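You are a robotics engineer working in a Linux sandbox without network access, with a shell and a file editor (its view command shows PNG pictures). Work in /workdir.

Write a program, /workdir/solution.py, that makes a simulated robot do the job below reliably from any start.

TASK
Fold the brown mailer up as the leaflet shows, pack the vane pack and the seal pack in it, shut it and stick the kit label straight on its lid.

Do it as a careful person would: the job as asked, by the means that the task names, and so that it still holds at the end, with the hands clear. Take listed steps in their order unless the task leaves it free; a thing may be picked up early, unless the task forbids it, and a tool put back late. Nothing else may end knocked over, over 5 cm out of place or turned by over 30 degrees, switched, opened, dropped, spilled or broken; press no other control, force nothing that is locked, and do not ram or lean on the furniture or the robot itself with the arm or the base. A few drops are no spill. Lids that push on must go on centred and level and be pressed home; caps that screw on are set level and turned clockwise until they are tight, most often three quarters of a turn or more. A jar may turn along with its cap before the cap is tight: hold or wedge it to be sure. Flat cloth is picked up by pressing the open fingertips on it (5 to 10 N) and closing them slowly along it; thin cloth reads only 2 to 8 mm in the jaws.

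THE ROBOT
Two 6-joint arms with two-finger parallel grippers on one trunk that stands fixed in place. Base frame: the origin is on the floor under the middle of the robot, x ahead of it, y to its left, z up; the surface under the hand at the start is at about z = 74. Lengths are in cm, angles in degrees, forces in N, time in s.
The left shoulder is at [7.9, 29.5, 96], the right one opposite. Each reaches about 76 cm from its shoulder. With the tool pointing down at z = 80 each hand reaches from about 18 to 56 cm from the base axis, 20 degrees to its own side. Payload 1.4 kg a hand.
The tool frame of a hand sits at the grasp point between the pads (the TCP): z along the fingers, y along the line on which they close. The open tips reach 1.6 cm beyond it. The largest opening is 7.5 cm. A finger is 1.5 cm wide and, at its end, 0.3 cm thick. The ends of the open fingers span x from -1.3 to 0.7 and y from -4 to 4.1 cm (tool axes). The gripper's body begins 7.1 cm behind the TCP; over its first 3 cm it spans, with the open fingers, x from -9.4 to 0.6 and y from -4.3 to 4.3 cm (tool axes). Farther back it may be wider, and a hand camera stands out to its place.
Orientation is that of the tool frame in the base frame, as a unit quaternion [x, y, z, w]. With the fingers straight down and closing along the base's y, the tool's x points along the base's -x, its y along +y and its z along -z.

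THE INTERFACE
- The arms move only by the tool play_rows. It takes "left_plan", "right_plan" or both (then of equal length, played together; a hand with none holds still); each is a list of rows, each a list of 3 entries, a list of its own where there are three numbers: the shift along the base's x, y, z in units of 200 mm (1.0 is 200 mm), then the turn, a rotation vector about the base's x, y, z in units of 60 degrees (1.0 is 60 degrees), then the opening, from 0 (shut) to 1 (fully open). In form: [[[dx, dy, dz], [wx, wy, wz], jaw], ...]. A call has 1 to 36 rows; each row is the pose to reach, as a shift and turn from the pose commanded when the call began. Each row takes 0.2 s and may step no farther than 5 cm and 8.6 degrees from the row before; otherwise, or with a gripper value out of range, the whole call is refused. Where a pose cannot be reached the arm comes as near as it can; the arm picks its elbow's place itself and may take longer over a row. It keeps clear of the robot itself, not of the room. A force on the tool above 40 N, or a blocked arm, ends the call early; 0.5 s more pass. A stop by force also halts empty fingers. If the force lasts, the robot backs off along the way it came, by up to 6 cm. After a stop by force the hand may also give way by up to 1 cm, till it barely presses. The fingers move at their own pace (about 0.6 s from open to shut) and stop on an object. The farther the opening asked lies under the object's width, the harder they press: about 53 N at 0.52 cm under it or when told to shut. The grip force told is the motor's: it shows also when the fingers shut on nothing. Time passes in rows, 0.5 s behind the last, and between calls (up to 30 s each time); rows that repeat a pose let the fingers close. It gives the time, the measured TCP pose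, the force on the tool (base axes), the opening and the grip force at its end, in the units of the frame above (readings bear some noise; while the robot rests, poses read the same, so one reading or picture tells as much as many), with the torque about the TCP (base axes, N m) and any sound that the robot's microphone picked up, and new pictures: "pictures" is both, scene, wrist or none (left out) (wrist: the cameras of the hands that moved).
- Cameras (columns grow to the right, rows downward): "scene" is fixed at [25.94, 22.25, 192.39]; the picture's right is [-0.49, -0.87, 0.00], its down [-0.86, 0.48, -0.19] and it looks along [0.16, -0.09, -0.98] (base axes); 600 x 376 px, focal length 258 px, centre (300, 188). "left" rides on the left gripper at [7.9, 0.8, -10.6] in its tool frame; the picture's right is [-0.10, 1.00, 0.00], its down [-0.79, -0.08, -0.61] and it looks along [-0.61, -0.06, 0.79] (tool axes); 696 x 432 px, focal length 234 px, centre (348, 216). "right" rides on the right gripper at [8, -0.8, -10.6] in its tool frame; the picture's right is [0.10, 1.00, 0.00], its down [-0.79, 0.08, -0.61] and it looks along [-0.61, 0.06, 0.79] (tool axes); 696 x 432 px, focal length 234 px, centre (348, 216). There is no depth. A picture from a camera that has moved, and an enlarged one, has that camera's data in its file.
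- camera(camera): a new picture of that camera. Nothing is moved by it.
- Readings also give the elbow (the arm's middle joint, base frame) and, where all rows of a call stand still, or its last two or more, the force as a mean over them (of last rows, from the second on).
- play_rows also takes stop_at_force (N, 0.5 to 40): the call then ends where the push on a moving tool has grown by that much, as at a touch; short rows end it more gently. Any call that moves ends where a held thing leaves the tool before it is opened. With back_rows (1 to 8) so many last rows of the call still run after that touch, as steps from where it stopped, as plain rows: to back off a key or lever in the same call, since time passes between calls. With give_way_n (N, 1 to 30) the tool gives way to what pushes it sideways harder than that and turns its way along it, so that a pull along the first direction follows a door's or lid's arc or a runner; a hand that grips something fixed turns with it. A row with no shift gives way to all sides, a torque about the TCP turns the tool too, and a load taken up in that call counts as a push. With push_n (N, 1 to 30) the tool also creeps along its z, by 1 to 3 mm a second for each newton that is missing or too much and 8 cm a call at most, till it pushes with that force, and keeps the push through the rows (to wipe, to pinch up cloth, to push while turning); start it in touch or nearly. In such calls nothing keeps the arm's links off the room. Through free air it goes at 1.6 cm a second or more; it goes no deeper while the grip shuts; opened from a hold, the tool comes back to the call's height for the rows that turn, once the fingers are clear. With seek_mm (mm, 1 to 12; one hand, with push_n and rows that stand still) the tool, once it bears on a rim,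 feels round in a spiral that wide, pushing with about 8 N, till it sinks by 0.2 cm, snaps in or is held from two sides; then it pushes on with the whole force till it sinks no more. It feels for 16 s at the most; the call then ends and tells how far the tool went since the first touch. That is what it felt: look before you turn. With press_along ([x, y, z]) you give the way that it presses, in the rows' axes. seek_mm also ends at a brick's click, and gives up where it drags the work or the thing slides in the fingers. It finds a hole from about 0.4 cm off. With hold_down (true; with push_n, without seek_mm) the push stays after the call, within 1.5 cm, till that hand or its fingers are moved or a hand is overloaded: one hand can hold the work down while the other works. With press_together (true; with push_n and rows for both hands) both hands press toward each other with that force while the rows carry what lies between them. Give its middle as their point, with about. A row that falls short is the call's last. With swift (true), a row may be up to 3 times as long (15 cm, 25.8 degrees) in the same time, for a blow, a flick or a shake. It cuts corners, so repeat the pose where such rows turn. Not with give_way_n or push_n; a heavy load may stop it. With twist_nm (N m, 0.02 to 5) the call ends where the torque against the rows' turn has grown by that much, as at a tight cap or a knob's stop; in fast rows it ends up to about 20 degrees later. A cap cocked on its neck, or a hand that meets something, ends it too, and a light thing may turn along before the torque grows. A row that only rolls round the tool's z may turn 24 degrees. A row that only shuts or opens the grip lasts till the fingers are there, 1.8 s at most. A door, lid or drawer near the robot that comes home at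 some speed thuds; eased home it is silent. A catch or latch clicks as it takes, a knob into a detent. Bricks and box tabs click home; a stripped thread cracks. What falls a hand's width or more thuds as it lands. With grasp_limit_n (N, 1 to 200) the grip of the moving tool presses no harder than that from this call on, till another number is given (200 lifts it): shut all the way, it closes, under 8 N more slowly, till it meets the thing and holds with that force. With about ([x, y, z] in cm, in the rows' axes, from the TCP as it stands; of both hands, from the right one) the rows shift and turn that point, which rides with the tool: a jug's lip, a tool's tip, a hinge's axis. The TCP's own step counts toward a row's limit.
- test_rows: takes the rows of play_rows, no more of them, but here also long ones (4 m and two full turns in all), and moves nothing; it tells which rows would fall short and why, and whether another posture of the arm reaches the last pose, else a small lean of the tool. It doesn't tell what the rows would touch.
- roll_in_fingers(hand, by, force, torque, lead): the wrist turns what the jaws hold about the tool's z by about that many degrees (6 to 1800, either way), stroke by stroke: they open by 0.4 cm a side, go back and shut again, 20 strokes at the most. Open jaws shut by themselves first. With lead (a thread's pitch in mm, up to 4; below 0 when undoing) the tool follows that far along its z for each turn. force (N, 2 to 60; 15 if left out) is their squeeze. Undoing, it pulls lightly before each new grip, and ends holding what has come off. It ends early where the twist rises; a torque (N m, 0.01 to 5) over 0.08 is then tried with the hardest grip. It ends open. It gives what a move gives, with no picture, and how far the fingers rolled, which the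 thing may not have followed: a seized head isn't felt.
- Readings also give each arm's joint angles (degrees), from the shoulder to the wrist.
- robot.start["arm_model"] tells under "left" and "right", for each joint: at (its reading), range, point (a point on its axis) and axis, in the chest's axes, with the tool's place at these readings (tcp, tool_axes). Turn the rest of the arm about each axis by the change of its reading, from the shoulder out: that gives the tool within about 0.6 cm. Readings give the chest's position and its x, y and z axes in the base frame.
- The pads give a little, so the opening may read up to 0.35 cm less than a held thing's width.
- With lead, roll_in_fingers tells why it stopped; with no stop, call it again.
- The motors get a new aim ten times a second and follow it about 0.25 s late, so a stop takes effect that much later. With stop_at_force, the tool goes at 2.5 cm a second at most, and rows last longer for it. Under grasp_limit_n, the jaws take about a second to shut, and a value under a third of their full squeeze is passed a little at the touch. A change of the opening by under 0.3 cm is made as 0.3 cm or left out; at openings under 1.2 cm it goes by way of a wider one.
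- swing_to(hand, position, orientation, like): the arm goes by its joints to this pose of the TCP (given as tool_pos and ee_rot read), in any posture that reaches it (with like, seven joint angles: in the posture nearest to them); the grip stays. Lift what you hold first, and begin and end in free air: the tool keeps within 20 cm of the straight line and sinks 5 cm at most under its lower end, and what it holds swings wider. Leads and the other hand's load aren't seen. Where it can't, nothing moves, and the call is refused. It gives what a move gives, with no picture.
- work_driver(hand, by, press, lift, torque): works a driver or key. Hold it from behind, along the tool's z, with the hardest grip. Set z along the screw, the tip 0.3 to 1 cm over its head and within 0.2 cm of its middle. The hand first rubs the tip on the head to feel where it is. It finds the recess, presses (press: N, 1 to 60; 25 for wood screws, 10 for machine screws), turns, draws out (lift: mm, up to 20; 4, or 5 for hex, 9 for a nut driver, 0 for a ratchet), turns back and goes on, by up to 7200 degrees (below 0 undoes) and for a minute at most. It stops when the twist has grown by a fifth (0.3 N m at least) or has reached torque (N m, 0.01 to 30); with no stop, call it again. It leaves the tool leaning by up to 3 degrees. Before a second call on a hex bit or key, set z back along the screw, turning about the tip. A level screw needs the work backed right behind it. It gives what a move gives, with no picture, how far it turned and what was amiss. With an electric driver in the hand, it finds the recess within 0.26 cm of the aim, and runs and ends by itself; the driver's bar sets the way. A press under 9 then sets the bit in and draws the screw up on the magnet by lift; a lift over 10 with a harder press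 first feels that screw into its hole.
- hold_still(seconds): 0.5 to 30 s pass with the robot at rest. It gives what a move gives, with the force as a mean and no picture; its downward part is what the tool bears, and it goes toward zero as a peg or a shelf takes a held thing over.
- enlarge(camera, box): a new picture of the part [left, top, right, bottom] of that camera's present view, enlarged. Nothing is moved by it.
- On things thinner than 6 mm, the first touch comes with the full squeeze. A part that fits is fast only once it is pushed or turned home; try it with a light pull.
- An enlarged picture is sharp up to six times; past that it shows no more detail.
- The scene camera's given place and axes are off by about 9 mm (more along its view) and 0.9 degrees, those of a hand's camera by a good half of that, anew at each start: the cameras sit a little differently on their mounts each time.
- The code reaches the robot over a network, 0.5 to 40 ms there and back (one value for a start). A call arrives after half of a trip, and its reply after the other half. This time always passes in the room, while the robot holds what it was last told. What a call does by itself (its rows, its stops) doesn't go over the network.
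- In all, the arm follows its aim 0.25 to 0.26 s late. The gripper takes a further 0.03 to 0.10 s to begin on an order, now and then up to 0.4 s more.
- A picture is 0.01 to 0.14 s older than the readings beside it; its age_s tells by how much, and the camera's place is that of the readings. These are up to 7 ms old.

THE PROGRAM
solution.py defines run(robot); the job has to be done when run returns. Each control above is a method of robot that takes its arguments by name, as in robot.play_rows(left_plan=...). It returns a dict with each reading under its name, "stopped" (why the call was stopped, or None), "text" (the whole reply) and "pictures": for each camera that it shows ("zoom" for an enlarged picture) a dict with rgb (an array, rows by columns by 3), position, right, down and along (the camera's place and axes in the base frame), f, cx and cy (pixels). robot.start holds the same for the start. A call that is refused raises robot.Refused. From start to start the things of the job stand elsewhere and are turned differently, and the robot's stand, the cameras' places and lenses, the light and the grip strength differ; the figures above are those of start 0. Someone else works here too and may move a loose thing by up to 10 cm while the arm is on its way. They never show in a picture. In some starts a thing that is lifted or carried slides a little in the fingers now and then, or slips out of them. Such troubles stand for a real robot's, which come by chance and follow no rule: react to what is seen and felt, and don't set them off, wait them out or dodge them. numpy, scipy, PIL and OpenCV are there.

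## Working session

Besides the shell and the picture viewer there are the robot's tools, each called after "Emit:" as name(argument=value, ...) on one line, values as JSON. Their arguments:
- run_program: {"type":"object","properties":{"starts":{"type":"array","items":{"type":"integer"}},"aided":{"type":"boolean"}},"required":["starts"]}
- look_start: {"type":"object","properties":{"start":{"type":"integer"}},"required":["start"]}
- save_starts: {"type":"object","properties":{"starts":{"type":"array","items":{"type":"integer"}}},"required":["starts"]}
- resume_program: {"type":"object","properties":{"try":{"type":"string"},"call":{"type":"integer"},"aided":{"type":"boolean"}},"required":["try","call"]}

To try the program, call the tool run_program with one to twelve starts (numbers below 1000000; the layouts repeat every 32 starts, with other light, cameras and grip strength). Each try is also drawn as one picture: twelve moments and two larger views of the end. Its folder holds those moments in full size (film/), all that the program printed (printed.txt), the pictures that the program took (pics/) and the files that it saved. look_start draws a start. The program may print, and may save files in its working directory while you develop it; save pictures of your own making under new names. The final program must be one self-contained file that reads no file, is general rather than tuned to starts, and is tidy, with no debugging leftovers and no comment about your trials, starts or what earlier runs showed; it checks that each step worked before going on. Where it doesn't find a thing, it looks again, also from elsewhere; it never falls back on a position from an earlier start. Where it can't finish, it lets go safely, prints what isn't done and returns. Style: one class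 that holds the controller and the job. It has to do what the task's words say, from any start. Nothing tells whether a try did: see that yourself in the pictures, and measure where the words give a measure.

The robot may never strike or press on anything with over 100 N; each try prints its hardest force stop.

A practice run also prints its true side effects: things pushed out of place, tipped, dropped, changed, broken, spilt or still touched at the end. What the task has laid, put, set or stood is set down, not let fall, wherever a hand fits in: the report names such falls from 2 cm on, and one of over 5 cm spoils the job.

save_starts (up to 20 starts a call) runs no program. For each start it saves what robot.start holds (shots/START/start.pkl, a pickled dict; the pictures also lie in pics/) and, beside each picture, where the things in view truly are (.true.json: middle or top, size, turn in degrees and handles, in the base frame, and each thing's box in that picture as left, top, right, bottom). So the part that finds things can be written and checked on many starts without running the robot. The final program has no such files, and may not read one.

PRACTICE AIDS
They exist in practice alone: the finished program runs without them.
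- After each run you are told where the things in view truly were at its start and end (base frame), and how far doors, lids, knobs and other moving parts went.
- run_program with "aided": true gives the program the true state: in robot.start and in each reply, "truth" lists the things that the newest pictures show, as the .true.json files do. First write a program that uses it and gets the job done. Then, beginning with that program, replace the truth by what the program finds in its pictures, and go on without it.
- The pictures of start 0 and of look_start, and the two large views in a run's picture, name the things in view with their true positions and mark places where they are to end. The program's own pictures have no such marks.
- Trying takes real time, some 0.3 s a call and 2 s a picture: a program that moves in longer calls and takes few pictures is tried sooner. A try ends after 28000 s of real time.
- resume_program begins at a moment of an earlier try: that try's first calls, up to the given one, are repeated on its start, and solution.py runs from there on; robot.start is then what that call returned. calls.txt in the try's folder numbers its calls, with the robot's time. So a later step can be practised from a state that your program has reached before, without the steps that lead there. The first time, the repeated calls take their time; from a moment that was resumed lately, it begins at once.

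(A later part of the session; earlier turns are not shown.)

```bash
cd /workdir; ls; wc -l src/*.py; cat src/a_head.py src/b_motion.py
```

```text
dev
dump.py
geo.py
m.png
mk.py
mk.sh
mont.py
o.sh
pics
runs
shots
solution.py
src
start0
  140 src/a_head.py
  224 src/b_motion.py
  217 src/c_vision.py
  111 src/d_things.py
  166 src/e_slide.py
   72 src/f_packs.py
  107 src/g_fold.py
   50 src/harness.py
 1087 total
"""Fold a roll-end mailer, pack two packs in it, shut it and label it, with two soft arms.

Lengths are in cm, angles in degrees and forces in N. Box axes: x along the front wall, y from the
front wall toward the lid, z up, with the origin on the table under the middle of the bottom.
"""
from collections import namedtuple

import cv2
import numpy as np
from scipy.ndimage import distance_transform_edt, map_coordinates, minimum_filter
from scipy.spatial.transform import Rotation

TABLE = 74.0
CARD = 0.3
HANDS = ('left', 'right')
SIDE = {'left': 1, 'right': -1}
DOWN = np.diag([-1.0, 1.0, -1.0])
UP = np.array([0.0, 0.0, 1.0])

PACKS = {'seal pack': (7.0, 5.2, 1.7), 'vane pack': (5.8, 4.6, 1.8)}
LABEL = (10.0, 7.6, 7.5)
FEEDER = (12.0, 11.8, 7.5)
ROOM_CORNER, ROOM_SIZE = np.array([0, -70, TABLE]), (90, 145, 40)

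# The arm: links from the shoulder outward, joint limits, stiffness (N m / rad) and the lag by friction.
SHOULDER, UPPER_ARM, FOREARM = (2.0, 0, 0), (0, 0, 26.4), (-6.0, 0, 24.5)
WRIST, GRIPPER = (0, 0, 7.39), (4.39, 0, 16.63)
JOINT_LOW = np.array([-140, -88, 24, -88, -88, -118])
JOINT_HIGH = np.array([140, 118, 175, 88, 88, 118])
STIFFNESS = np.array([80.0, 80, 80, 12, 14, 10])
FRICTION = np.array([0.15, 0.33, 0.2, 0.28, 0.19, 0.21])
USUAL_POSTURE = np.array([0.0, 30, 100, 50, 0, 0])
JAW_SPAN = 7.5
FINGER_END = 1.6

# Balls (x, y, z, radius; tool axes) that enclose a finger and the rest of a hand.
FINGER_BALLS = np.array([(0, 0, 0.8, 0.8), (-1.2, 0, -2, 1.7), (-3, 0, -5, 2.7)])
HAND_BALLS = np.array([(-2.5, 0, -10, 4.3), (-6.5, 0, -10, 4.3), (8, 0, -10.6, 2.5), (3.5, 0, -12, 2),
                       (-4.4, 0, -16.6, 5)])

# A place for a hand: TCP, tool axes, opening (0 to 1) and the force that the fingertip exerts.
Pose = namedtuple('Pose', 'point axes jaw force')

# A panel of the flat blank: the panel it hangs on, a point of its crease, the direction from the
# crease to its free edge, and its outline.
Panel = namedtuple('Panel', 'parent crease outward outline')


def blank_panels():
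    """The panels of the mailer, each after the one that it hangs on."""
    def both(half):
        return half + [(-x, y) for x, y in half[::-1]]

    panels = {
        'bottom': Panel(None, None, None, both([(9.8, -6.15), (9.8, 6.15)])),
        'front': Panel('bottom', (0, -6.15), (0, -1),
                       both([(0.4, -11.6), (1.1, -12.65), (9.5, -12.65), (9.5, -6.15)])),
        'back': Panel('bottom', (0, 6.15), (0, 1), both([(9.5, 6.15), (9.5, 12.65)])),
        'lid': Panel('back', (0, 12.65), (0, 1), both([(8.7, 12.65), (8.7, 24.6)])),
        'flap': Panel('lid', (0, 24.6), (0, 1), both([(8.2, 24.6), (8.2, 28.2), (7.55, 29.75), (6.0, 30.4)])),
    }
    ear = [(9.5, 6.4), (14.85, 6.4), (15.25, 6.85), (15.25, 10.85), (12.7, 12.2), (9.5, 12.4)]
    wing = [(8.7, 12.85), (9.9, 13.25), (11.4, 14.05), (12.8, 15.6), (14.25, 17.85), (14.25, 21.9), (8.7, 23.9)]
    for side, sign in SIDE.items():
        for name, parent, outline in (
                ('front ear', 'front', [(x, -y) for x, y in ear]),
                ('back ear', 'back', ear),
                ('wing', 'lid', wing),
                ('outer', 'bottom', [(9.8, -6.27), (16.32, -6.27), (16.32, 6.27), (9.8, 6.27)]),
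                ('top', side + ' outer', [(16.32, -5.87), (17, -5.87), (17, 5.87), (16.32, 5.87)]),
                ('inner', side + ' top', [(17, -5.85), (23.3, -5.55), (23.3, 5.55), (17, 5.85)])):
            outline = [(-sign * x, y) for x, y in outline]
            panels[f'{side} {name}'] = Panel(parent, (outline[0][0], 0), (-sign, 0), outline)
    return panels


PANELS = blank_panels()

# Where a fingertip can take the card along (right half): near a panel's corner the table rubs least.
PRESS_SPOTS = (('bottom', 7, -3.5), ('bottom', 7, 3.5), ('front', 7.8, -10.7), ('back', 7.8, 10.7),
               ('lid', 7, 14.5), ('{} front ear', 12.4, -9), ('{} back ear', 12.4, 9),
               ('{} outer', 14, -4), ('{} outer', 14, 4))


def lineage(name):
    """A panel and all those between it and the bottom."""
    return [name] + lineage(PANELS[name].parent) if PANELS[name].parent else []


def turn(x=0.0, y=0.0, z=0.0):
    """The rotation matrix of a rotation vector."""
    return cv2.Rodrigues(np.radians([x, y, z], dtype=float))[0]


def turn_of(matrix):
    """The rotation vector of a rotation matrix."""
    return np.degrees(Rotation.from_matrix(matrix).as_rotvec())


def wrap(angle, period=360):
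    return (angle + period / 2) % period - period / 2


def heading(vector):
    return np.degrees(np.arctan2(vector[1], vector[0]))


def polar(angle, length=1.0):
    return length * np.array([np.cos(np.radians(angle)), np.sin(np.radians(angle))])


def tool_axes(roll=0.0, lean=(0, 0)):
    """Fingers down and rolled about the vertical, then the hand's body leant toward (x, y)."""
    return turn(-lean[1], lean[0]) @ turn(z=roll) @ DOWN


class MailerJob:
    """The controller of the two arms, the vision, and the steps of the job."""

    def __init__(self, robot):
        self.robot = robot
        self.readings = robot.start
        chest = np.array(robot.start['chest position'], float)
        self.mount = {hand: chest + (6, 30 * SIDE[hand], 0) for hand in HANDS}
        # What is estimated from pictures: the box's (x, y, yaw), each crease's angle, the scene camera's
        # error, and for each arm its joint offsets, base shift and camera error.
        self.model = {name: np.zeros(1) for name in PANELS}
        self.model.update(box=np.zeros(3), scene=np.zeros(6), left=np.zeros(15), right=np.zeros(15))
        self.sent = {hand: self.read_pose(hand) for hand in HANDS}
        self.goal = {hand: Pose(*self.sent[hand], self.opening(hand) / JAW_SPAN, np.zeros(3)) for hand in HANDS}
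        self.slack = {hand: np.zeros(6) for hand in HANDS}
        self.sag = {hand: np.zeros(6) for hand in HANDS}
        self.aim = {hand: self.inverse(hand, *self.sent[hand]) for hand in HANDS}
        self.edges = self.edge_samples()
        self.things = {}
        self.backdrop = np.zeros(ROOM_SIZE[:2], bool)
        self.room = None
        self.rehearsal = None
        self.table_tint = 1.0

    # ------------------------------------------------------------------ kinematics

    def forward(self, hand, joints):
        """The TCP and tool axes of a posture, and a point and the axis of each joint."""
        swivel = turn(z=joints[0])
        upper, fore, link = (swivel @ turn(y=pitch) for pitch in np.cumsum(joints[1:4]))
        shoulder = self.mount[hand] + swivel @ SHOULDER
        elbow = shoulder + upper @ UPPER_ARM
        wrist = elbow + fore @ FOREARM
        centre = wrist + link @ WRIST
        axes = link @ turn(x=joints[4]) @ turn(z=joints[5])
        pivots = np.array([self.mount[hand], shoulder, elbow, wrist, centre, centre])
        spindles = np.array([UP, swivel[:, 1], swivel[:, 1], swivel[:, 1], link[:, 0], axes[:, 2]])
        return centre + axes @ GRIPPER, axes, pivots, spindles

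    def inverse(self, hand, point, axes):
        """The posture that puts the tool at a pose; the arm is stretched if that is too far."""
        centre = point - axes @ GRIPPER - self.mount[hand]
        swivel = heading(centre)
        local = turn(z=-swivel) @ axes
        pitch = heading((local[2, 2], local[0, 2])) % 360
        swing = -np.degrees(np.arcsin(np.clip(local[1, 2], -1, 1)))
        roll = heading((turn(y=pitch) @ turn(x=swing)).T @ local[:, 0])
        wrist = np.array([centre[2], np.hypot(*centre[:2]) - SHOULDER[0]]) - polar(pitch, WRIST[2])
        upper, fore = np.linalg.norm(UPPER_ARM), np.linalg.norm(FOREARM)
        bend = np.degrees(np.arccos(np.clip((wrist @ wrist - upper ** 2 - fore ** 2) / (2 * upper * fore), -1, 1)))
        shoulder = heading(wrist) - heading(polar(bend, fore) + (upper, 0))
        elbow = bend - heading((FOREARM[2], FOREARM[0]))
        return np.array([swivel, shoulder, elbow, pitch - shoulder - elbow, swing, roll])

    def base_shift(self, hand):
        """The shift of an arm's base that goes with its estimated joint offsets."""
        offsets, shift = self.model[hand][:6], self.model[hand][6:9]
        return shift + self.forward(hand, USUAL_POSTURE)[0] - self.forward(hand, USUAL_POSTURE + offsets)[0]

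    def true_pose(self, hand, point, axes):
        """Where the tool truly is when the motors read this pose."""
        point, axes = self.forward(hand, self.inverse(hand, point, axes) + self.model[hand][:6])[:2]
        return point + self.base_shift(hand), axes

    def posture(self, hand, pose):
        """The joint aims that put the tool truly at a pose while the fingertip exerts its force."""
        joints = self.inverse(hand, pose.point - self.base_shift(hand), pose.axes)
        point, axes, pivots, spindles = self.forward(hand, joints)
        torques = np.cross(spindles, point + FINGER_END * axes[:, 2] - pivots) @ pose.force / 100
        return joints - self.model[hand][:6] + np.degrees(torques / STIFFNESS)

    def margin(self, hand, pose):
        """How many degrees the nearest joint stays off its limit at a pose; below 0 is out of reach."""
        joints = self.posture(hand, pose)
        return min((joints - JOINT_LOW).min(), (JOINT_HIGH - joints).min())

    def balls(self, hand, pose):
        """The centres and radii of balls that enclose a hand and its wrist at a pose."""
        spread = np.array([0, pose.jaw * JAW_SPAN / 2, 0, 0])
        balls = np.vstack([FINGER_BALLS + spread, FINGER_BALLS - spread, HAND_BALLS])
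        elbow, wrist = self.forward(hand, self.inverse(hand, pose.point, pose.axes))[2][2:4]
        return (np.vstack([pose.point + balls[:, :3] @ pose.axes.T, wrist, 0.7 * wrist + 0.3 * elbow]),
                np.r_[balls[:, 3], 4.5, 4.5])

    @staticmethod
    def gap(first, second):
        """The room between two sets of balls."""
        return (np.linalg.norm(first[0][:, None] - second[0], axis=2) - first[1][:, None] - second[1]).min()

    def ease(self, hand, pose):
        """How well a pose can be taken, in cm: the least of its room to other things and its joint margin / 3."""
        centres, radii = self.balls(hand, pose)
        return min(self.margin(hand, pose) / 3, (self.room_at(centres) - radii).min())

    # ------------------------------------------------------------------ readings and poses

    def read_pose(self, hand):
        return (np.array(self.readings[hand + '_tool_pos'], float),
                Rotation.from_quat(self.readings[hand + '_ee_rot']).as_matrix())

    def opening(self, hand):
        return self.readings[hand + '_grip_width']

    def fingertip(self, hand):
        """The true place of the point midway between the ends of the fingers."""
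        point, axes = self.true_pose(hand, *self.read_pose(hand))
        return point + FINGER_END * axes[:, 2]

    def box_frame(self):
        x, y, yaw = self.model['box']
        return np.array([x, y, TABLE]), turn(z=yaw)

    def in_box(self, point):
        origin, axes = self.box_frame()
        return (point - origin) @ axes

    @staticmethod
    def pose(tip, axes, jaw=0.0, force=(0, 0, 0), on=(0, 0)):
        """The pose that brings the point `on` (tool x, y) at the fingers' end to `tip`."""
        return Pose(np.asarray(tip, float) - axes @ (*on, FINGER_END), axes, jaw, np.asarray(force, float))

    @staticmethod
    def tip_of(pose):
        return pose.point + FINGER_END * pose.axes[:, 2]

    def box_pose(self, tip, roll=0.0, lean=(0, 0), jaw=0.0, force=(0, 0, 0), on=(0, 0)):
        """A pose given in the box's axes."""
        origin, axes = self.box_frame()
        return self.pose(origin + axes @ tip, axes @ tool_axes(roll, lean), jaw, axes @ force, on)

    def carried(self, pose, box):
        """The pose that lies as this one does to the box, once the box is at (x, y, yaw)."""
        origin, axes = self.box_frame()
        spin = turn(z=box[2]) @ axes.T
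        return Pose((*box[:2], TABLE) + spin @ (pose.point - origin), spin @ pose.axes, pose.jaw, spin @ pose.force)

    @staticmethod
    def shifted(pose, shift):
        """The pose moved by a shift, and exerting no force."""
        return pose._replace(point=pose.point + shift, force=np.zeros(3))

    # ------------------------------------------------------------------ motion

    def move(self, step=3.0, dwell=0, **paths):
        """Lead one or both hands along straight lines through lists of poses, `step` cm a row at most."""
        paths = {hand: [path] if isinstance(path, Pose) else path for hand, path in paths.items()}
        if self.rehearsal is not None:
            self.rehearsal += [(hand, pose) for hand, path in paths.items() for pose in path]
            self.goal.update({hand: path[-1] for hand, path in paths.items()})
            return
        rows = {hand: [self.goal[hand]] for hand in paths}
        for index in range(max(map(len, paths.values()))):
            legs = {hand: (rows[hand][-1], path[min(index, len(path) - 1)]) for hand, path in paths.items()}
            swings = {hand: turn_of(end.axes @ start.axes.T) for hand, (start, end) in legs.items()}
            count = max(max(np.linalg.norm(end.point - start.point) / step,
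                            np.linalg.norm(swings[hand]) / min(7.0, 3 + 3 * step),
                            np.linalg.norm(end.force - start.force) / (3 + 4 * step),
                            1) for hand, (start, end) in legs.items())
            for share in np.linspace(0, 1, int(np.ceil(count - 1e-6)) + 1)[1:]:
                for hand, (start, end) in legs.items():
                    rows[hand].append(Pose(start.point + share * (end.point - start.point),
                                           turn(*share * swings[hand]) @ start.axes,
                                           start.jaw + share * (end.jaw - start.jaw),
                                           start.force + share * (end.force - start.force)))
        self.play({hand: poses[1:] + poses[-1:] * dwell for hand, poses in rows.items()})

    def play(self, rows):
        """Send true poses to the motors, in as many calls as they need."""
        if min(self.margin(hand, pose) for hand, poses in rows.items() for pose in poses[-1:]) < -4:
            raise RuntimeError('a pose is out of reach')
        aims = self.spaced({hand: [self.motor_aim(hand, pose) for pose in poses] for hand, poses in rows.items()})
        while any(aims.values()):
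            plans = {hand: [[((point - self.sent[hand][0]) / 20).tolist(),
                             (turn_of(axes @ self.sent[hand][1].T) / 60).tolist(), float(np.clip(jaw, 0, 1))]
                            for point, axes, jaw in aims[hand][:36]] for hand in aims}
            count = min(next((index for index, row in enumerate(plan) if np.linalg.norm(row[1]) > 2.7), len(plan))
                        for plan in plans.values())
            self.readings = self.robot.play_rows(**{hand + '_plan': plan[:count] for hand, plan in plans.items()})
            if self.readings['stopped'] or 'out of reach' in self.readings['text']:
                self.stand_where_stopped()
                raise RuntimeError(f'a move was cut short ({self.readings["stopped"] or "out of reach"})')
            for hand in aims:
                self.sent[hand] = aims[hand][count - 1][:2]
                aims[hand] = aims[hand][count:]
        self.goal.update({hand: poses[-1] for hand, poses in rows.items()})

    def motor_aim(self, hand, pose):
        """What to command next for a pose: each joint is led by its friction, in the way that it moves."""
        joints = self.posture(hand, pose) + self.sag[hand]
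        self.slack[hand] = np.clip(self.slack[hand] + 2 * (joints - self.aim[hand]), -FRICTION, FRICTION)
        self.aim[hand] = joints
        return *self.forward(hand, np.clip(joints + self.slack[hand], JOINT_LOW, JOINT_HIGH))[:2], pose.jaw

    def trim(self, *hands):
        """In free air, make up for what the joints' readings still lack."""
        self.wait(0.5)
        for hand in hands:
            lack = self.posture(hand, self.goal[hand]) - self.inverse(hand, *self.read_pose(hand))
            self.sag[hand] = np.clip(self.sag[hand] + lack, -1, 1)
        self.move(dwell=1, **{hand: self.goal[hand] for hand in hands})

    def spaced(self, aims):
        """The same aims, with rows put in wherever one would step too far."""
        rows = {hand: [(*self.sent[hand], self.goal[hand].jaw)] for hand in aims}
        for ends in zip(*aims.values()):
            legs = [(rows[hand][-1], end, turn_of(end[1] @ rows[hand][-1][1].T)) for hand, end in zip(aims, ends)]
            count = 1 + int(max(max(np.linalg.norm(end[0] - start[0]) / 4.8, np.linalg.norm(swing) / 8.3)
                                for start, end, swing in legs))
            for share in np.arange(1, count + 1) / count:
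                for hand, (start, end, swing) in zip(aims, legs):
                    rows[hand].append((start[0] + share * (end[0] - start[0]),
                                       turn(*share * swing) @ start[1], end[2]))
        return {hand: poses[1:] for hand, poses in rows.items()}

    def wait(self, seconds):
        if self.rehearsal is None:
            self.readings = self.robot.hold_still(seconds=seconds)

    def stand_where_stopped(self):
        """After a stop the robot takes the measured poses as the commanded ones; so does the program."""
        for hand in HANDS:
            self.sent[hand] = self.read_pose(hand)
            self.goal[hand] = Pose(*self.true_pose(hand, *self.sent[hand]), self.goal[hand].jaw, np.zeros(3))

    def travel(self, height=12.0, **ends):
        """Lift the hands to a height over the table, carry them over and lower them to poses in free air."""
        if self.rehearsal is not None:
            self.move(**ends)
            return
        paths = {}
        for hand, end in ends.items():
            self.sag[hand] = np.zeros(6)
            start, over = (self.shifted(pose, UP * max(0, TABLE + height - pose.point[2]))
                           for pose in (self.goal[hand], end))
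            first, last = self.posture(hand, start), self.posture(hand, over)
            paths[hand] = [start]
            for share in np.arange(1, 6) / 6:
                axes = self.true_pose(hand, *self.forward(hand, first + share * (last - first))[:2])[1]
                paths[hand].append(Pose(start.point + share * (over.point - start.point), axes,
                                        start.jaw + share * (end.jaw - start.jaw), np.zeros(3)))
            paths[hand] += [over, end]
        self.move(step=4.0, **paths)

    def park(self, *hands, height=14.0):
        """Take the hands out of the scene camera's view of the work."""
        self.travel(height, **{hand: self.pose((27, 44 * SIDE[hand], TABLE + 24), DOWN, self.goal[hand].jaw)
                               for hand in hands or HANDS})
```

```bash
cd /workdir; cat src/c_vision.py src/e_slide.py
```

```text
    # ------------------------------------------------------------------ cameras

    def picture(self, camera, around=None, width=60.0):
        """A new picture; with `around`, an enlarged one that spans `width` cm about that point."""
        if camera in HANDS:
            self.wait(0.5)
        picture = self.prepared(camera, self.robot.camera(camera=camera)['pictures'][camera])
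        if around is None:
            return picture
        size = np.array(picture['rgb'].shape[1::-1])
        (middle,), (depth,) = self.project(picture, [around])
        half = size / 2 * np.clip(picture['f'] * width / depth / size[1], 1 / 6, 1)
        middle = np.clip(middle, half, size - half)
        reply = self.robot.enlarge(camera=camera, box=[int(round(v)) for v in (*middle - half, *middle + half)])
        return self.prepared(camera, reply['pictures']['zoom'])

    def prepared(self, camera, picture):
        """The picture with what the fits need: its source, the hand's reading, and how brown it is."""
        colour = cv2.GaussianBlur(picture['rgb'].astype(np.float32), (0, 0), 0.8)
        return dict(picture, camera=camera, colour=colour, light=colour.mean(2),
                    brown=colour[..., 0] - self.table_tint * colour[..., 2],
                    hand=self.read_pose(camera) if camera in HANDS else None)

    def camera_pose(self, picture):
        """The corrected place and axes (right, down, along) of the camera that took a picture."""
        place = np.array(picture['position'], float)
        axes = np.column_stack([picture['right'], picture['down'], picture['along']])
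        error = self.model[picture['camera']][-6:]
        if picture['hand']:
            read_point, read_axes = picture['hand']
            point, true_axes = self.true_pose(picture['camera'], read_point, read_axes)
            place, axes = point + true_axes @ read_axes.T @ (place - read_point), true_axes @ read_axes.T @ axes
        return place + axes @ error[:3], axes @ turn(*error[3:])

    def project(self, picture, points, camera=None):
        """The pixels and depths of points."""
        place, axes = camera or self.camera_pose(picture)
        local = (np.asarray(points, float) - place) @ axes
        depth = local[..., 2]
        return local[..., :2] / np.maximum(depth, 0.5)[..., None] * picture['f'] + (picture['cx'], picture['cy']), depth

    @staticmethod
    def sample(image, pixels):
        return map_coordinates(image, [pixels[..., 1] - 0.5, pixels[..., 0] - 0.5], order=1, mode='nearest')

    def top_view(self, picture, corner, size, scale, height=0.0):
        """The picture laid on a level plane: rows run along x and columns along y, `scale` to the cm."""
        x, y = np.meshgrid(*(corner[i] + np.arange(int(size[i] * scale)) / scale for i in (0, 1)), indexing='ij')
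        pixels, depth = self.project(picture, np.stack([x, y, np.full_like(x, TABLE + height)], -1))
        pixels = np.where(depth[..., None] > 1, pixels - 0.5, -9).astype(np.float32)
        return cv2.remap(picture['colour'], pixels[..., 0], pixels[..., 1], cv2.INTER_LINEAR)

    # ------------------------------------------------------------------ the model of the mailer

    @staticmethod
    def edge_samples():
        """Points along the edges of all panels, with the edges' directions and the panels' numbers."""
        points, directions, owners = [], [], []
        for number, panel in enumerate(PANELS.values()):
            corners = np.array([(x, y, 0.0) for x, y in panel.outline])
            for start, end in zip(corners, np.roll(corners, -1, 0)):
                length = np.linalg.norm(end - start)
                for along in np.arange(0.4, length - 0.3, 0.6):
                    points.append(start + (end - start) * along / length)
                    directions.append((end - start) / length)
                    owners.append(number)
        return np.array(points), np.array(directions), np.array(owners)

    def panel_frames(self):
        """For each panel the rotation and the shift that take it from the flat blank to its place."""
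        frames = {}
        for name, panel in PANELS.items():
            if panel.parent is None:
                frames[name] = self.box_frame()[::-1]
                continue
            axes, shift = frames[panel.parent]
            fold = turn(*self.model[name][0] * np.array([panel.outward[1], -panel.outward[0], 0]))
            crease = np.array([*panel.crease, CARD / 2])
            frames[name] = axes @ fold, shift + axes @ (crease - fold @ crease)
        return np.array([frame[0] for frame in frames.values()]), np.array([frame[1] for frame in frames.values()])

    @staticmethod
    def placed(frames, points, owners):
        return np.einsum('nij,nj->ni', frames[0][owners], points) + frames[1][owners]

    def faces(self):
        """The corners of both faces of each panel, in the base frame."""
        return [np.array([(x, y, z) for x, y in panel.outline]) @ axes.T + shift
                for panel, axes, shift in zip(PANELS.values(), *self.panel_frames()) for z in (0, CARD)]

    def silhouette(self, picture):
        """The part of a picture that the model covers."""
        camera = self.camera_pose(picture)
        mask = np.zeros(picture['light'].shape, np.uint8)
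        for corners in self.faces():
            rim = np.concatenate([np.linspace(a, b, 8) for a, b in zip(corners, np.roll(corners, -1, 0))])
            pixels, depth = self.project(picture, rim, camera)
            if (depth > 1).sum() > 2:
                cv2.fillPoly(mask, [np.round((pixels[depth > 1] - 0.5) * 8).astype(np.int32)], 1, shift=3)
        return mask

    def outline_matches(self, picture, reach):
        """Points of the model's silhouette, each with the nearest edge from brown to not brown within `reach` cm."""
        points, directions, owners = self.edges
        frames, camera, mask = self.panel_frames(), self.camera_pose(picture), self.silhouette(picture)
        under, over, ahead = (self.project(picture, self.placed(frames, points + shift, owners), camera)
                              for shift in (0, CARD * UP, 0.05 * directions))
        normal = (ahead[0] - under[0])[:, ::-1] * (1, -1)
        normal /= np.linalg.norm(normal, axis=1, keepdims=True) + 1e-9
        middle, thick = (under[0] + over[0]) / 2, ((over[0] - under[0]) * normal).sum(1)
        probe = normal * (2.5 + np.abs(thick) / 2)[:, None]
        outward = self.sample(mask, middle - probe).astype(int) - self.sample(mask, middle + probe)
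        size = np.array(mask.shape[::-1])
        keep = (outward != 0) & (under[1] > 2) & (middle > 4).all(1) & (middle < size - 4).all(1)
        upper = (thick * outward > 0)[keep, None]
        normal, depth = (normal * outward[:, None])[keep], under[1][keep]
        pixels = np.where(upper, over[0][keep], under[0][keep])
        scale = picture['f'] / depth
        steps = np.linspace(-1, 1, 41) * np.clip(reach * scale, 2.5, 60)[:, None]
        line = pixels[:, None] + steps[..., None] * normal[:, None]
        gap = normal[:, None] * np.maximum(1.5, steps[:, -1:] / 12)[..., None]
        inside, outside = self.sample(picture['brown'], line - gap), self.sample(picture['brown'], line + gap)
        light = self.sample(picture['light'], line + 2 * gap)
        drop = (inside - outside) * (outside < 0.6 * inside) * (light > 0.3 * np.median(picture['light']))
        best = (drop * (1 - 0.4 * np.linspace(-1, 1, 41) ** 2)).argmax(1)
        peak = drop[np.arange(len(best)), best]
        weight = np.maximum(drop - 0.6 * peak[:, None], 0) * (np.abs(np.arange(41) - best[:, None]) < 12) + 1e-9
        offset = (weight * steps).sum(1) / weight.sum(1)
        found = peak > 9
        return dict(points=(points[keep] + upper * CARD * UP)[found], owners=owners[keep][found],
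                    seen=(pixels + offset[:, None] * normal)[found], normal=normal[found], scale=scale[found])

    def fit(self, pictures, free, reaches=(1.5, 0.8, 0.4)):
        """Adjust the parts of the model named in `free`, each with its spread, to the outlines in the pictures.

        Returns the number of matched outline points of each panel that end within 2 mm.
        """
        spread = np.concatenate([np.broadcast_to(value, self.model[name].shape) for name, value in free.items()])
        prior = np.concatenate([self.model[name] for name in free])
        cuts = np.cumsum([len(self.model[name]) for name in free])[:-1]

        def misses(change):
            self.model.update(zip(free, np.split(prior + change * spread, cuts)))
            frames = self.panel_frames()
            return np.concatenate([
                ((self.project(picture, self.placed(frames, match['points'], match['owners']))[0] - match['seen'])
                 * match['normal']).sum(1) / match['scale'] for picture, match in zip(pictures, matches)])

        change = np.zeros(len(prior))
        for reach in reaches:
            matches = [self.outline_matches(picture, reach) for picture in pictures]
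            miss = misses(change)
            slopes = np.column_stack([misses(change + nudge) - miss for nudge in 1e-3 * np.eye(len(prior))]) / 1e-3
            step = np.zeros(len(prior))
            for tolerance in reach * np.array([0.6, 0.4, 0.3, 0.2, 0.2, 0.2]):
                weight = (1 + ((miss + slopes @ step) / tolerance) ** 2) ** -1.5 / (0.25 + 0.3 * reach) ** 2
                step = -np.linalg.solve(slopes.T @ (slopes * weight[:, None]) + np.eye(len(prior)),
                                        slopes.T @ (weight * miss) + change)
            change += step
            miss = misses(change)
        owners = np.concatenate([match['owners'] for match in matches])
        return dict(zip(PANELS, np.bincount(owners[np.abs(miss) < 0.2], minlength=len(PANELS))))

    def search_box(self, picture, yaws):
        """Put the model, folded as it is, where it covers the brown of a scene picture best; return the share."""
        corner, size = np.array([-10, -70]), (110, 140)
        view = self.top_view(picture, corner, size, 1)
        light = view.mean(2)
        brown = view[..., 0] - self.table_tint * view[..., 2] > 0.16 * light + 3
        votes = np.where(brown, 1, -1.0 * (light > 0.5 * np.median(light))).astype(np.float32)
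        camera, (x, y, _) = self.camera_pose(picture)[0], self.model['box']
        results = []
        for yaw in yaws:
            self.model['box'] = np.array([x, y, yaw])
            mask = np.zeros((73, 73), np.uint8)
            for corners in self.faces():
                shadow = camera + (corners - camera) * (camera[2] - TABLE) / (camera[2] - corners[:, 2:])
                cv2.fillPoly(mask, [np.round((shadow[:, 1::-1] - (y, x) + 36) * 8).astype(np.int32)], 1, shift=3)
            template = 2.0 * mask - cv2.dilate(mask, np.ones((5, 5), np.uint8))
            scores = cv2.matchTemplate(np.pad(votes, 36), template.astype(np.float32), cv2.TM_CCORR)
            best = np.unravel_index(scores.argmax(), scores.shape)
            results.append((scores.max() / np.abs(template).sum(), *(corner + best), yaw))
        share, *box = max(results)
        self.model['box'] = np.array(box, float)
        return share

    def find_blank(self):
        """Find the flat blank in a scene picture, and return that picture."""
        picture = self.picture('scene')
        view = self.top_view(picture, (24, -50), (44, 110), 1).reshape(-1, 3)
        view = view[view.mean(1) > np.median(view.mean(1))]
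        self.table_tint = float(np.median(view[:, 0] / view[:, 2]))
        self.model['box'] = np.array([40.0, 0, 0])
        if self.search_box(self.prepared('scene', picture), range(-180, 180, 4)) < 0.45:
            raise RuntimeError('the blank is not in view')
        picture = self.picture('scene', self.box_frame()[0] + self.box_frame()[1] @ (0, 7, 0), 62)
        self.fit([picture], {'box': (3, 3, 5)}, (2.5, 1.2, 0.6))
        return picture

    def calibrate(self):
        """Estimate the errors of both arms and all cameras from pictures of the blank."""
        arm = np.r_[1, 1.5, 2, 4, 2, 2, [0.7] * 3, [0.4] * 3, [0.4] * 3]
        free = {'box': 3, 'scene': np.r_[0.6, 0.6, 1.0, [0.6] * 3], 'left': arm, 'right': arm}
        pictures = [self.find_blank()]
        middle = self.box_frame()[0] + self.box_frame()[1] @ (0, 5, 0)
        x, y = np.clip(middle[:2], (34, -6), (40, 6))
        for ahead, aside, height, roll, lean in ((-6, 17, 24, -25, (0, 0)), (-3, 13, 14, -85, (0, 0)),
                                                 (0, 12, 13, 0, (0, 40)), (4, 13, 13, -20, (-30, 10)),
                                                 (-2, 13, 14, 45, (0, 0)), (0, 22, 13, -60, (10, -15))):
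            self.travel(**{hand: self.pose((x + ahead, y + side * aside, TABLE + height),
                                           tool_axes(side * roll, (lean[0], side * lean[1])), 1.0)
                           for hand, side in SIDE.items()})
            pictures += [self.picture(hand) for hand in HANDS]
            if len(pictures) == 3:
                self.fit(pictures, free, (5, 4, 3, 2, 1, 0.5))
        return self.fit(pictures, free, (2, 1.2, 0.8, 0.5, 0.3))


    # ------------------------------------------------------------------ sliding the mailer

    def look(self, *hands, creases=()):
        """Fit the box's place, and the angles of some creases, anew; return how far the box was off."""
        before = self.model['box'].copy()
        free = {'box': (1, 1, 3), **{name: 12 for name in creases}}
        pictures = [self.picture('scene', self.box_frame()[0], 66)] + [self.picture(hand) for hand in hands]
        self.matched = self.fit(pictures, free, (2.0, 1.0, 0.5, 0.3))
        if sum(self.matched.values()) < 0.3 * len(self.edges[0]) * self.flat_share():
            self.park()
            self.search_box(self.picture('scene'), before[2] + np.arange(-60, 61, 4))
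            self.matched = self.fit([self.picture('scene', self.box_frame()[0], 66)], free, (2.5, 1.2, 0.6, 0.3))
        return np.linalg.norm((self.model['box'] - before) * (1, 1, 0.2))

    def flat_share(self):
        return np.mean(self.placed(self.panel_frames(), self.edges[0], self.edges[2])[:, 2] < TABLE + 1) * 0.5

    def card_points(self):
        """Points along the edges of the mailer as it stands."""
        return self.placed(self.panel_frames(), self.edges[0][::3], self.edges[2][::3])

    def card_room(self, boxes):
        """How far the mailer would be from other things at each of an array of places (x, y, yaw)."""
        local = self.in_box(self.card_points())
        flat = (boxes[..., 0] + 1j * boxes[..., 1])[..., None] + \
            np.exp(1j * np.radians(boxes[..., 2:])) * (local[:, 0] + 1j * local[:, 1])
        return self.room_at(np.stack([flat.real, flat.imag, np.broadcast_to(local[:, 2] + TABLE, flat.shape)], -1)).min(-1)

    def next_stop(self, goal):
        """The end of the next straight slide on the best way for the mailer to a goal."""
        pitch, middle = np.array([2, 2, 7.5]), np.array([8, 16, 0])
        cells = np.moveaxis(np.indices((17, 33, 48)), 0, -1)
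        boxes = goal + (cells - middle) * pitch
        remote = np.maximum(np.abs(boxes[..., :2] - (39, 0)) - (5, 9), 0).sum(-1)
        toll = 1 + 6 * np.maximum(2.5 - self.card_room(boxes), 0) ** 2 + (remote / 5) ** 2
        to_go = np.full(toll.shape, np.inf)
        to_go[tuple(middle)] = 0
        cross = np.abs(np.indices((3, 3, 3)) - 1).sum(0) <= 1
        for _ in range(90):
            to_go = np.minimum(to_go, toll + minimum_filter(to_go, footprint=cross, mode='wrap'))
        moves = boxes - self.model['box']
        moves[..., 2] = wrap(moves[..., 2])
        near = np.abs(moves[..., 2]) <= 55
        start = (self.model['box'] - goal) / pitch + middle
        line = start + np.linspace(0.1, 1, 12)[:, None, None] * moves[near] / pitch
        effort = map_coordinates(toll, np.moveaxis(line, -1, 0), order=1, mode='grid-wrap').mean(0)
        return self.model['box'] + moves[near][(to_go[near] + (effort - 0.6) * np.abs(moves[near] / pitch).sum(1)).argmin()]

    def press_poses(self, hand, box):
        """For spots on the flat card, the easiest way to press there while the box goes to a place.

        Each is (ease, the pose now, the pose at the end).
        """
        origin, axes = self.box_frame()
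        raised = self.card_points()
        raised = raised[raised[:, 2] > TABLE + 1.5]
        spots = [(x * way, y) for name, x, y in PRESS_SPOTS for way, side in zip((-1, 1), HANDS)
                 if all(self.model[part][0] < 10 for part in lineage(name.format(side)))]
        options = []
        for spot in spots:
            tip, ways = origin + axes @ (*spot, CARD), []
            home = heading(self.mount[hand] - tip)
            for roll, aside, lean in ((0, -25, 20), (0, -10, 34), (-35, -10, 34), (0, -60, 25), (-35, 30, 25), (35, 30, 25)):
                first = self.pose(tip, tool_axes(roll * SIDE[hand], polar(home + aside * SIDE[hand], lean)))
                last = self.pose(self.tip_of(self.carried(first, box)), first.axes)
                ease = min(self.ease(hand, first), self.ease(hand, last), 2 - 0.01 * len(ways))
                if len(raised) and ease > 0:
                    ease = min(ease, *(self.gap(self.balls(hand, pose), (raised, np.zeros(len(raised))))
                                       for pose in (first, self.carried_back(last, box))))
                ways.append((ease, first, last))
            options.append(max(ways, key=lambda way: way[0]))
        return options

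    def carried_back(self, pose, box):
        now, self.model['box'] = self.model['box'], box
        pose = self.carried(pose, now)
        self.model['box'] = now
        return pose

    def press_pair(self, box):
        """The best two poses, left and right, in which to slide the mailer to a place, and their ease."""
        options = [[(ease, first, [self.balls(hand, pose) for pose in (first, last)])
                    for ease, first, last in self.press_poses(hand, box)] for hand in HANDS]
        pairs = []
        for left_ease, left, left_balls in options[0]:
            for right_ease, right, right_balls in options[1]:
                ease = min(left_ease, right_ease, *(self.gap(*balls) - 1 for balls in zip(left_balls, right_balls)))
                merit = (ease + 3 * min(ease - 0.8, 0) + 0.2 * min(np.linalg.norm(left.point - right.point), 29)
                         - 0.1 * np.linalg.norm((left.point + right.point) / 2 - self.box_frame()[0]))
                pairs.append((merit, dict(left=left, right=right), ease))
        return max(pairs, key=lambda pair: pair[0])[1:]

    def slide(self, goal):
        """Press a fingertip of each hand on the mailer and slide it straight to a place, or part of the way."""
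        for share in (1, 0.65, 0.35):
            box = self.model['box'] + share * (goal - self.model['box'])
            firsts, ease = self.press_pair(box)
            if ease > 0.5:
                break
        self.travel(self.top() + 3, **{hand: self.shifted(first, 2 * UP) for hand, first in firsts.items()})
        stops, paths = np.linspace(self.model['box'], box, 9), {}
        for hand, first in firsts.items():
            tips = np.array([self.tip_of(self.carried(first, stop)) for stop in stops])
            ways = np.gradient(tips, axis=0)
            ways /= np.maximum(np.linalg.norm(ways, axis=1, keepdims=True), 0.1)
            paths[hand] = [self.pose(tip, first.axes, force=5.5 * way - 6 * UP) for tip, way in zip(tips, ways)]
        self.move(step=0.6, **{hand: first._replace(force=-6 * UP) for hand, first in firsts.items()})
        self.move(step=1.2, dwell=1, **paths)
        self.move(step=1.2, **{hand: [path[-1]._replace(force=-3 * UP), self.shifted(path[-1], 2 * UP)]
                               for hand, path in paths.items()})
        self.model['box'] = box

    def top(self):
        """The height of the mailer's highest point over the table."""
        return self.card_points()[:, 2].max() - TABLE

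    def slide_to(self, goal):
        """Bring the mailer to a place (x, y, yaw), clear of the other things."""
        for _ in range(10):
            miss = goal - self.model['box']
            if np.linalg.norm(miss[:2]) < 1.2 and abs(wrap(miss[2])) < 4:
                return
            self.slide(self.next_stop(goal))
            self.look()
        raise RuntimeError('the mailer does not follow the fingers')

    def rehearse(self, moves):
        """The (hand, pose) pairs that a function would lead the hands through, without moving them."""
        goal, self.rehearsal = dict(self.goal), []
        moves()
        poses, self.goal, self.rehearsal = self.rehearsal, goal, None
        return poses

    def best_place(self, moves, usual):
        """The place near the usual one where the mailer has room and some moves can be made; None if it is there."""
        poses = self.rehearse(moves)

        def ease_at(box, least):
            ease = self.card_room(box) - 0.5
            for index, (hand, pose) in enumerate(poses):
                if ease <= least:
                    poses.insert(0, poses.pop(max(index - 1, 0)))
                    break
                ease = min(ease, self.ease(hand, self.carried(pose, box)))
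            return ease

        here = self.model['box']
        if abs(wrap(here[2] - usual[2])) < 35 and ease_at(here, 1) > 1:
            return None
        shifts = np.stack(np.meshgrid(range(-8, 9, 2), range(-10, 25, 2), range(-30, 31, 6)), -1).reshape(-1, 3)
        best, best_ease = usual, -9
        for shift in shifts[np.linalg.norm(shifts * (1, 0.8, 0.4), axis=1).argsort()]:
            ease = ease_at(usual + shift, best_ease + 0.2)
            if ease > best_ease + 0.2:
                best, best_ease = usual + shift, ease
            if best_ease > 2.2:
                break
        print('place', best, best_ease)
        return best if best_ease > ease_at(here, -9) + 0.5 else None

    def arrange(self, moves, usual):
        """Slide the mailer to where some moves can be made."""
        place = self.best_place(moves, np.array(usual, float))
        if place is not None:
            self.slide_to(place)
```

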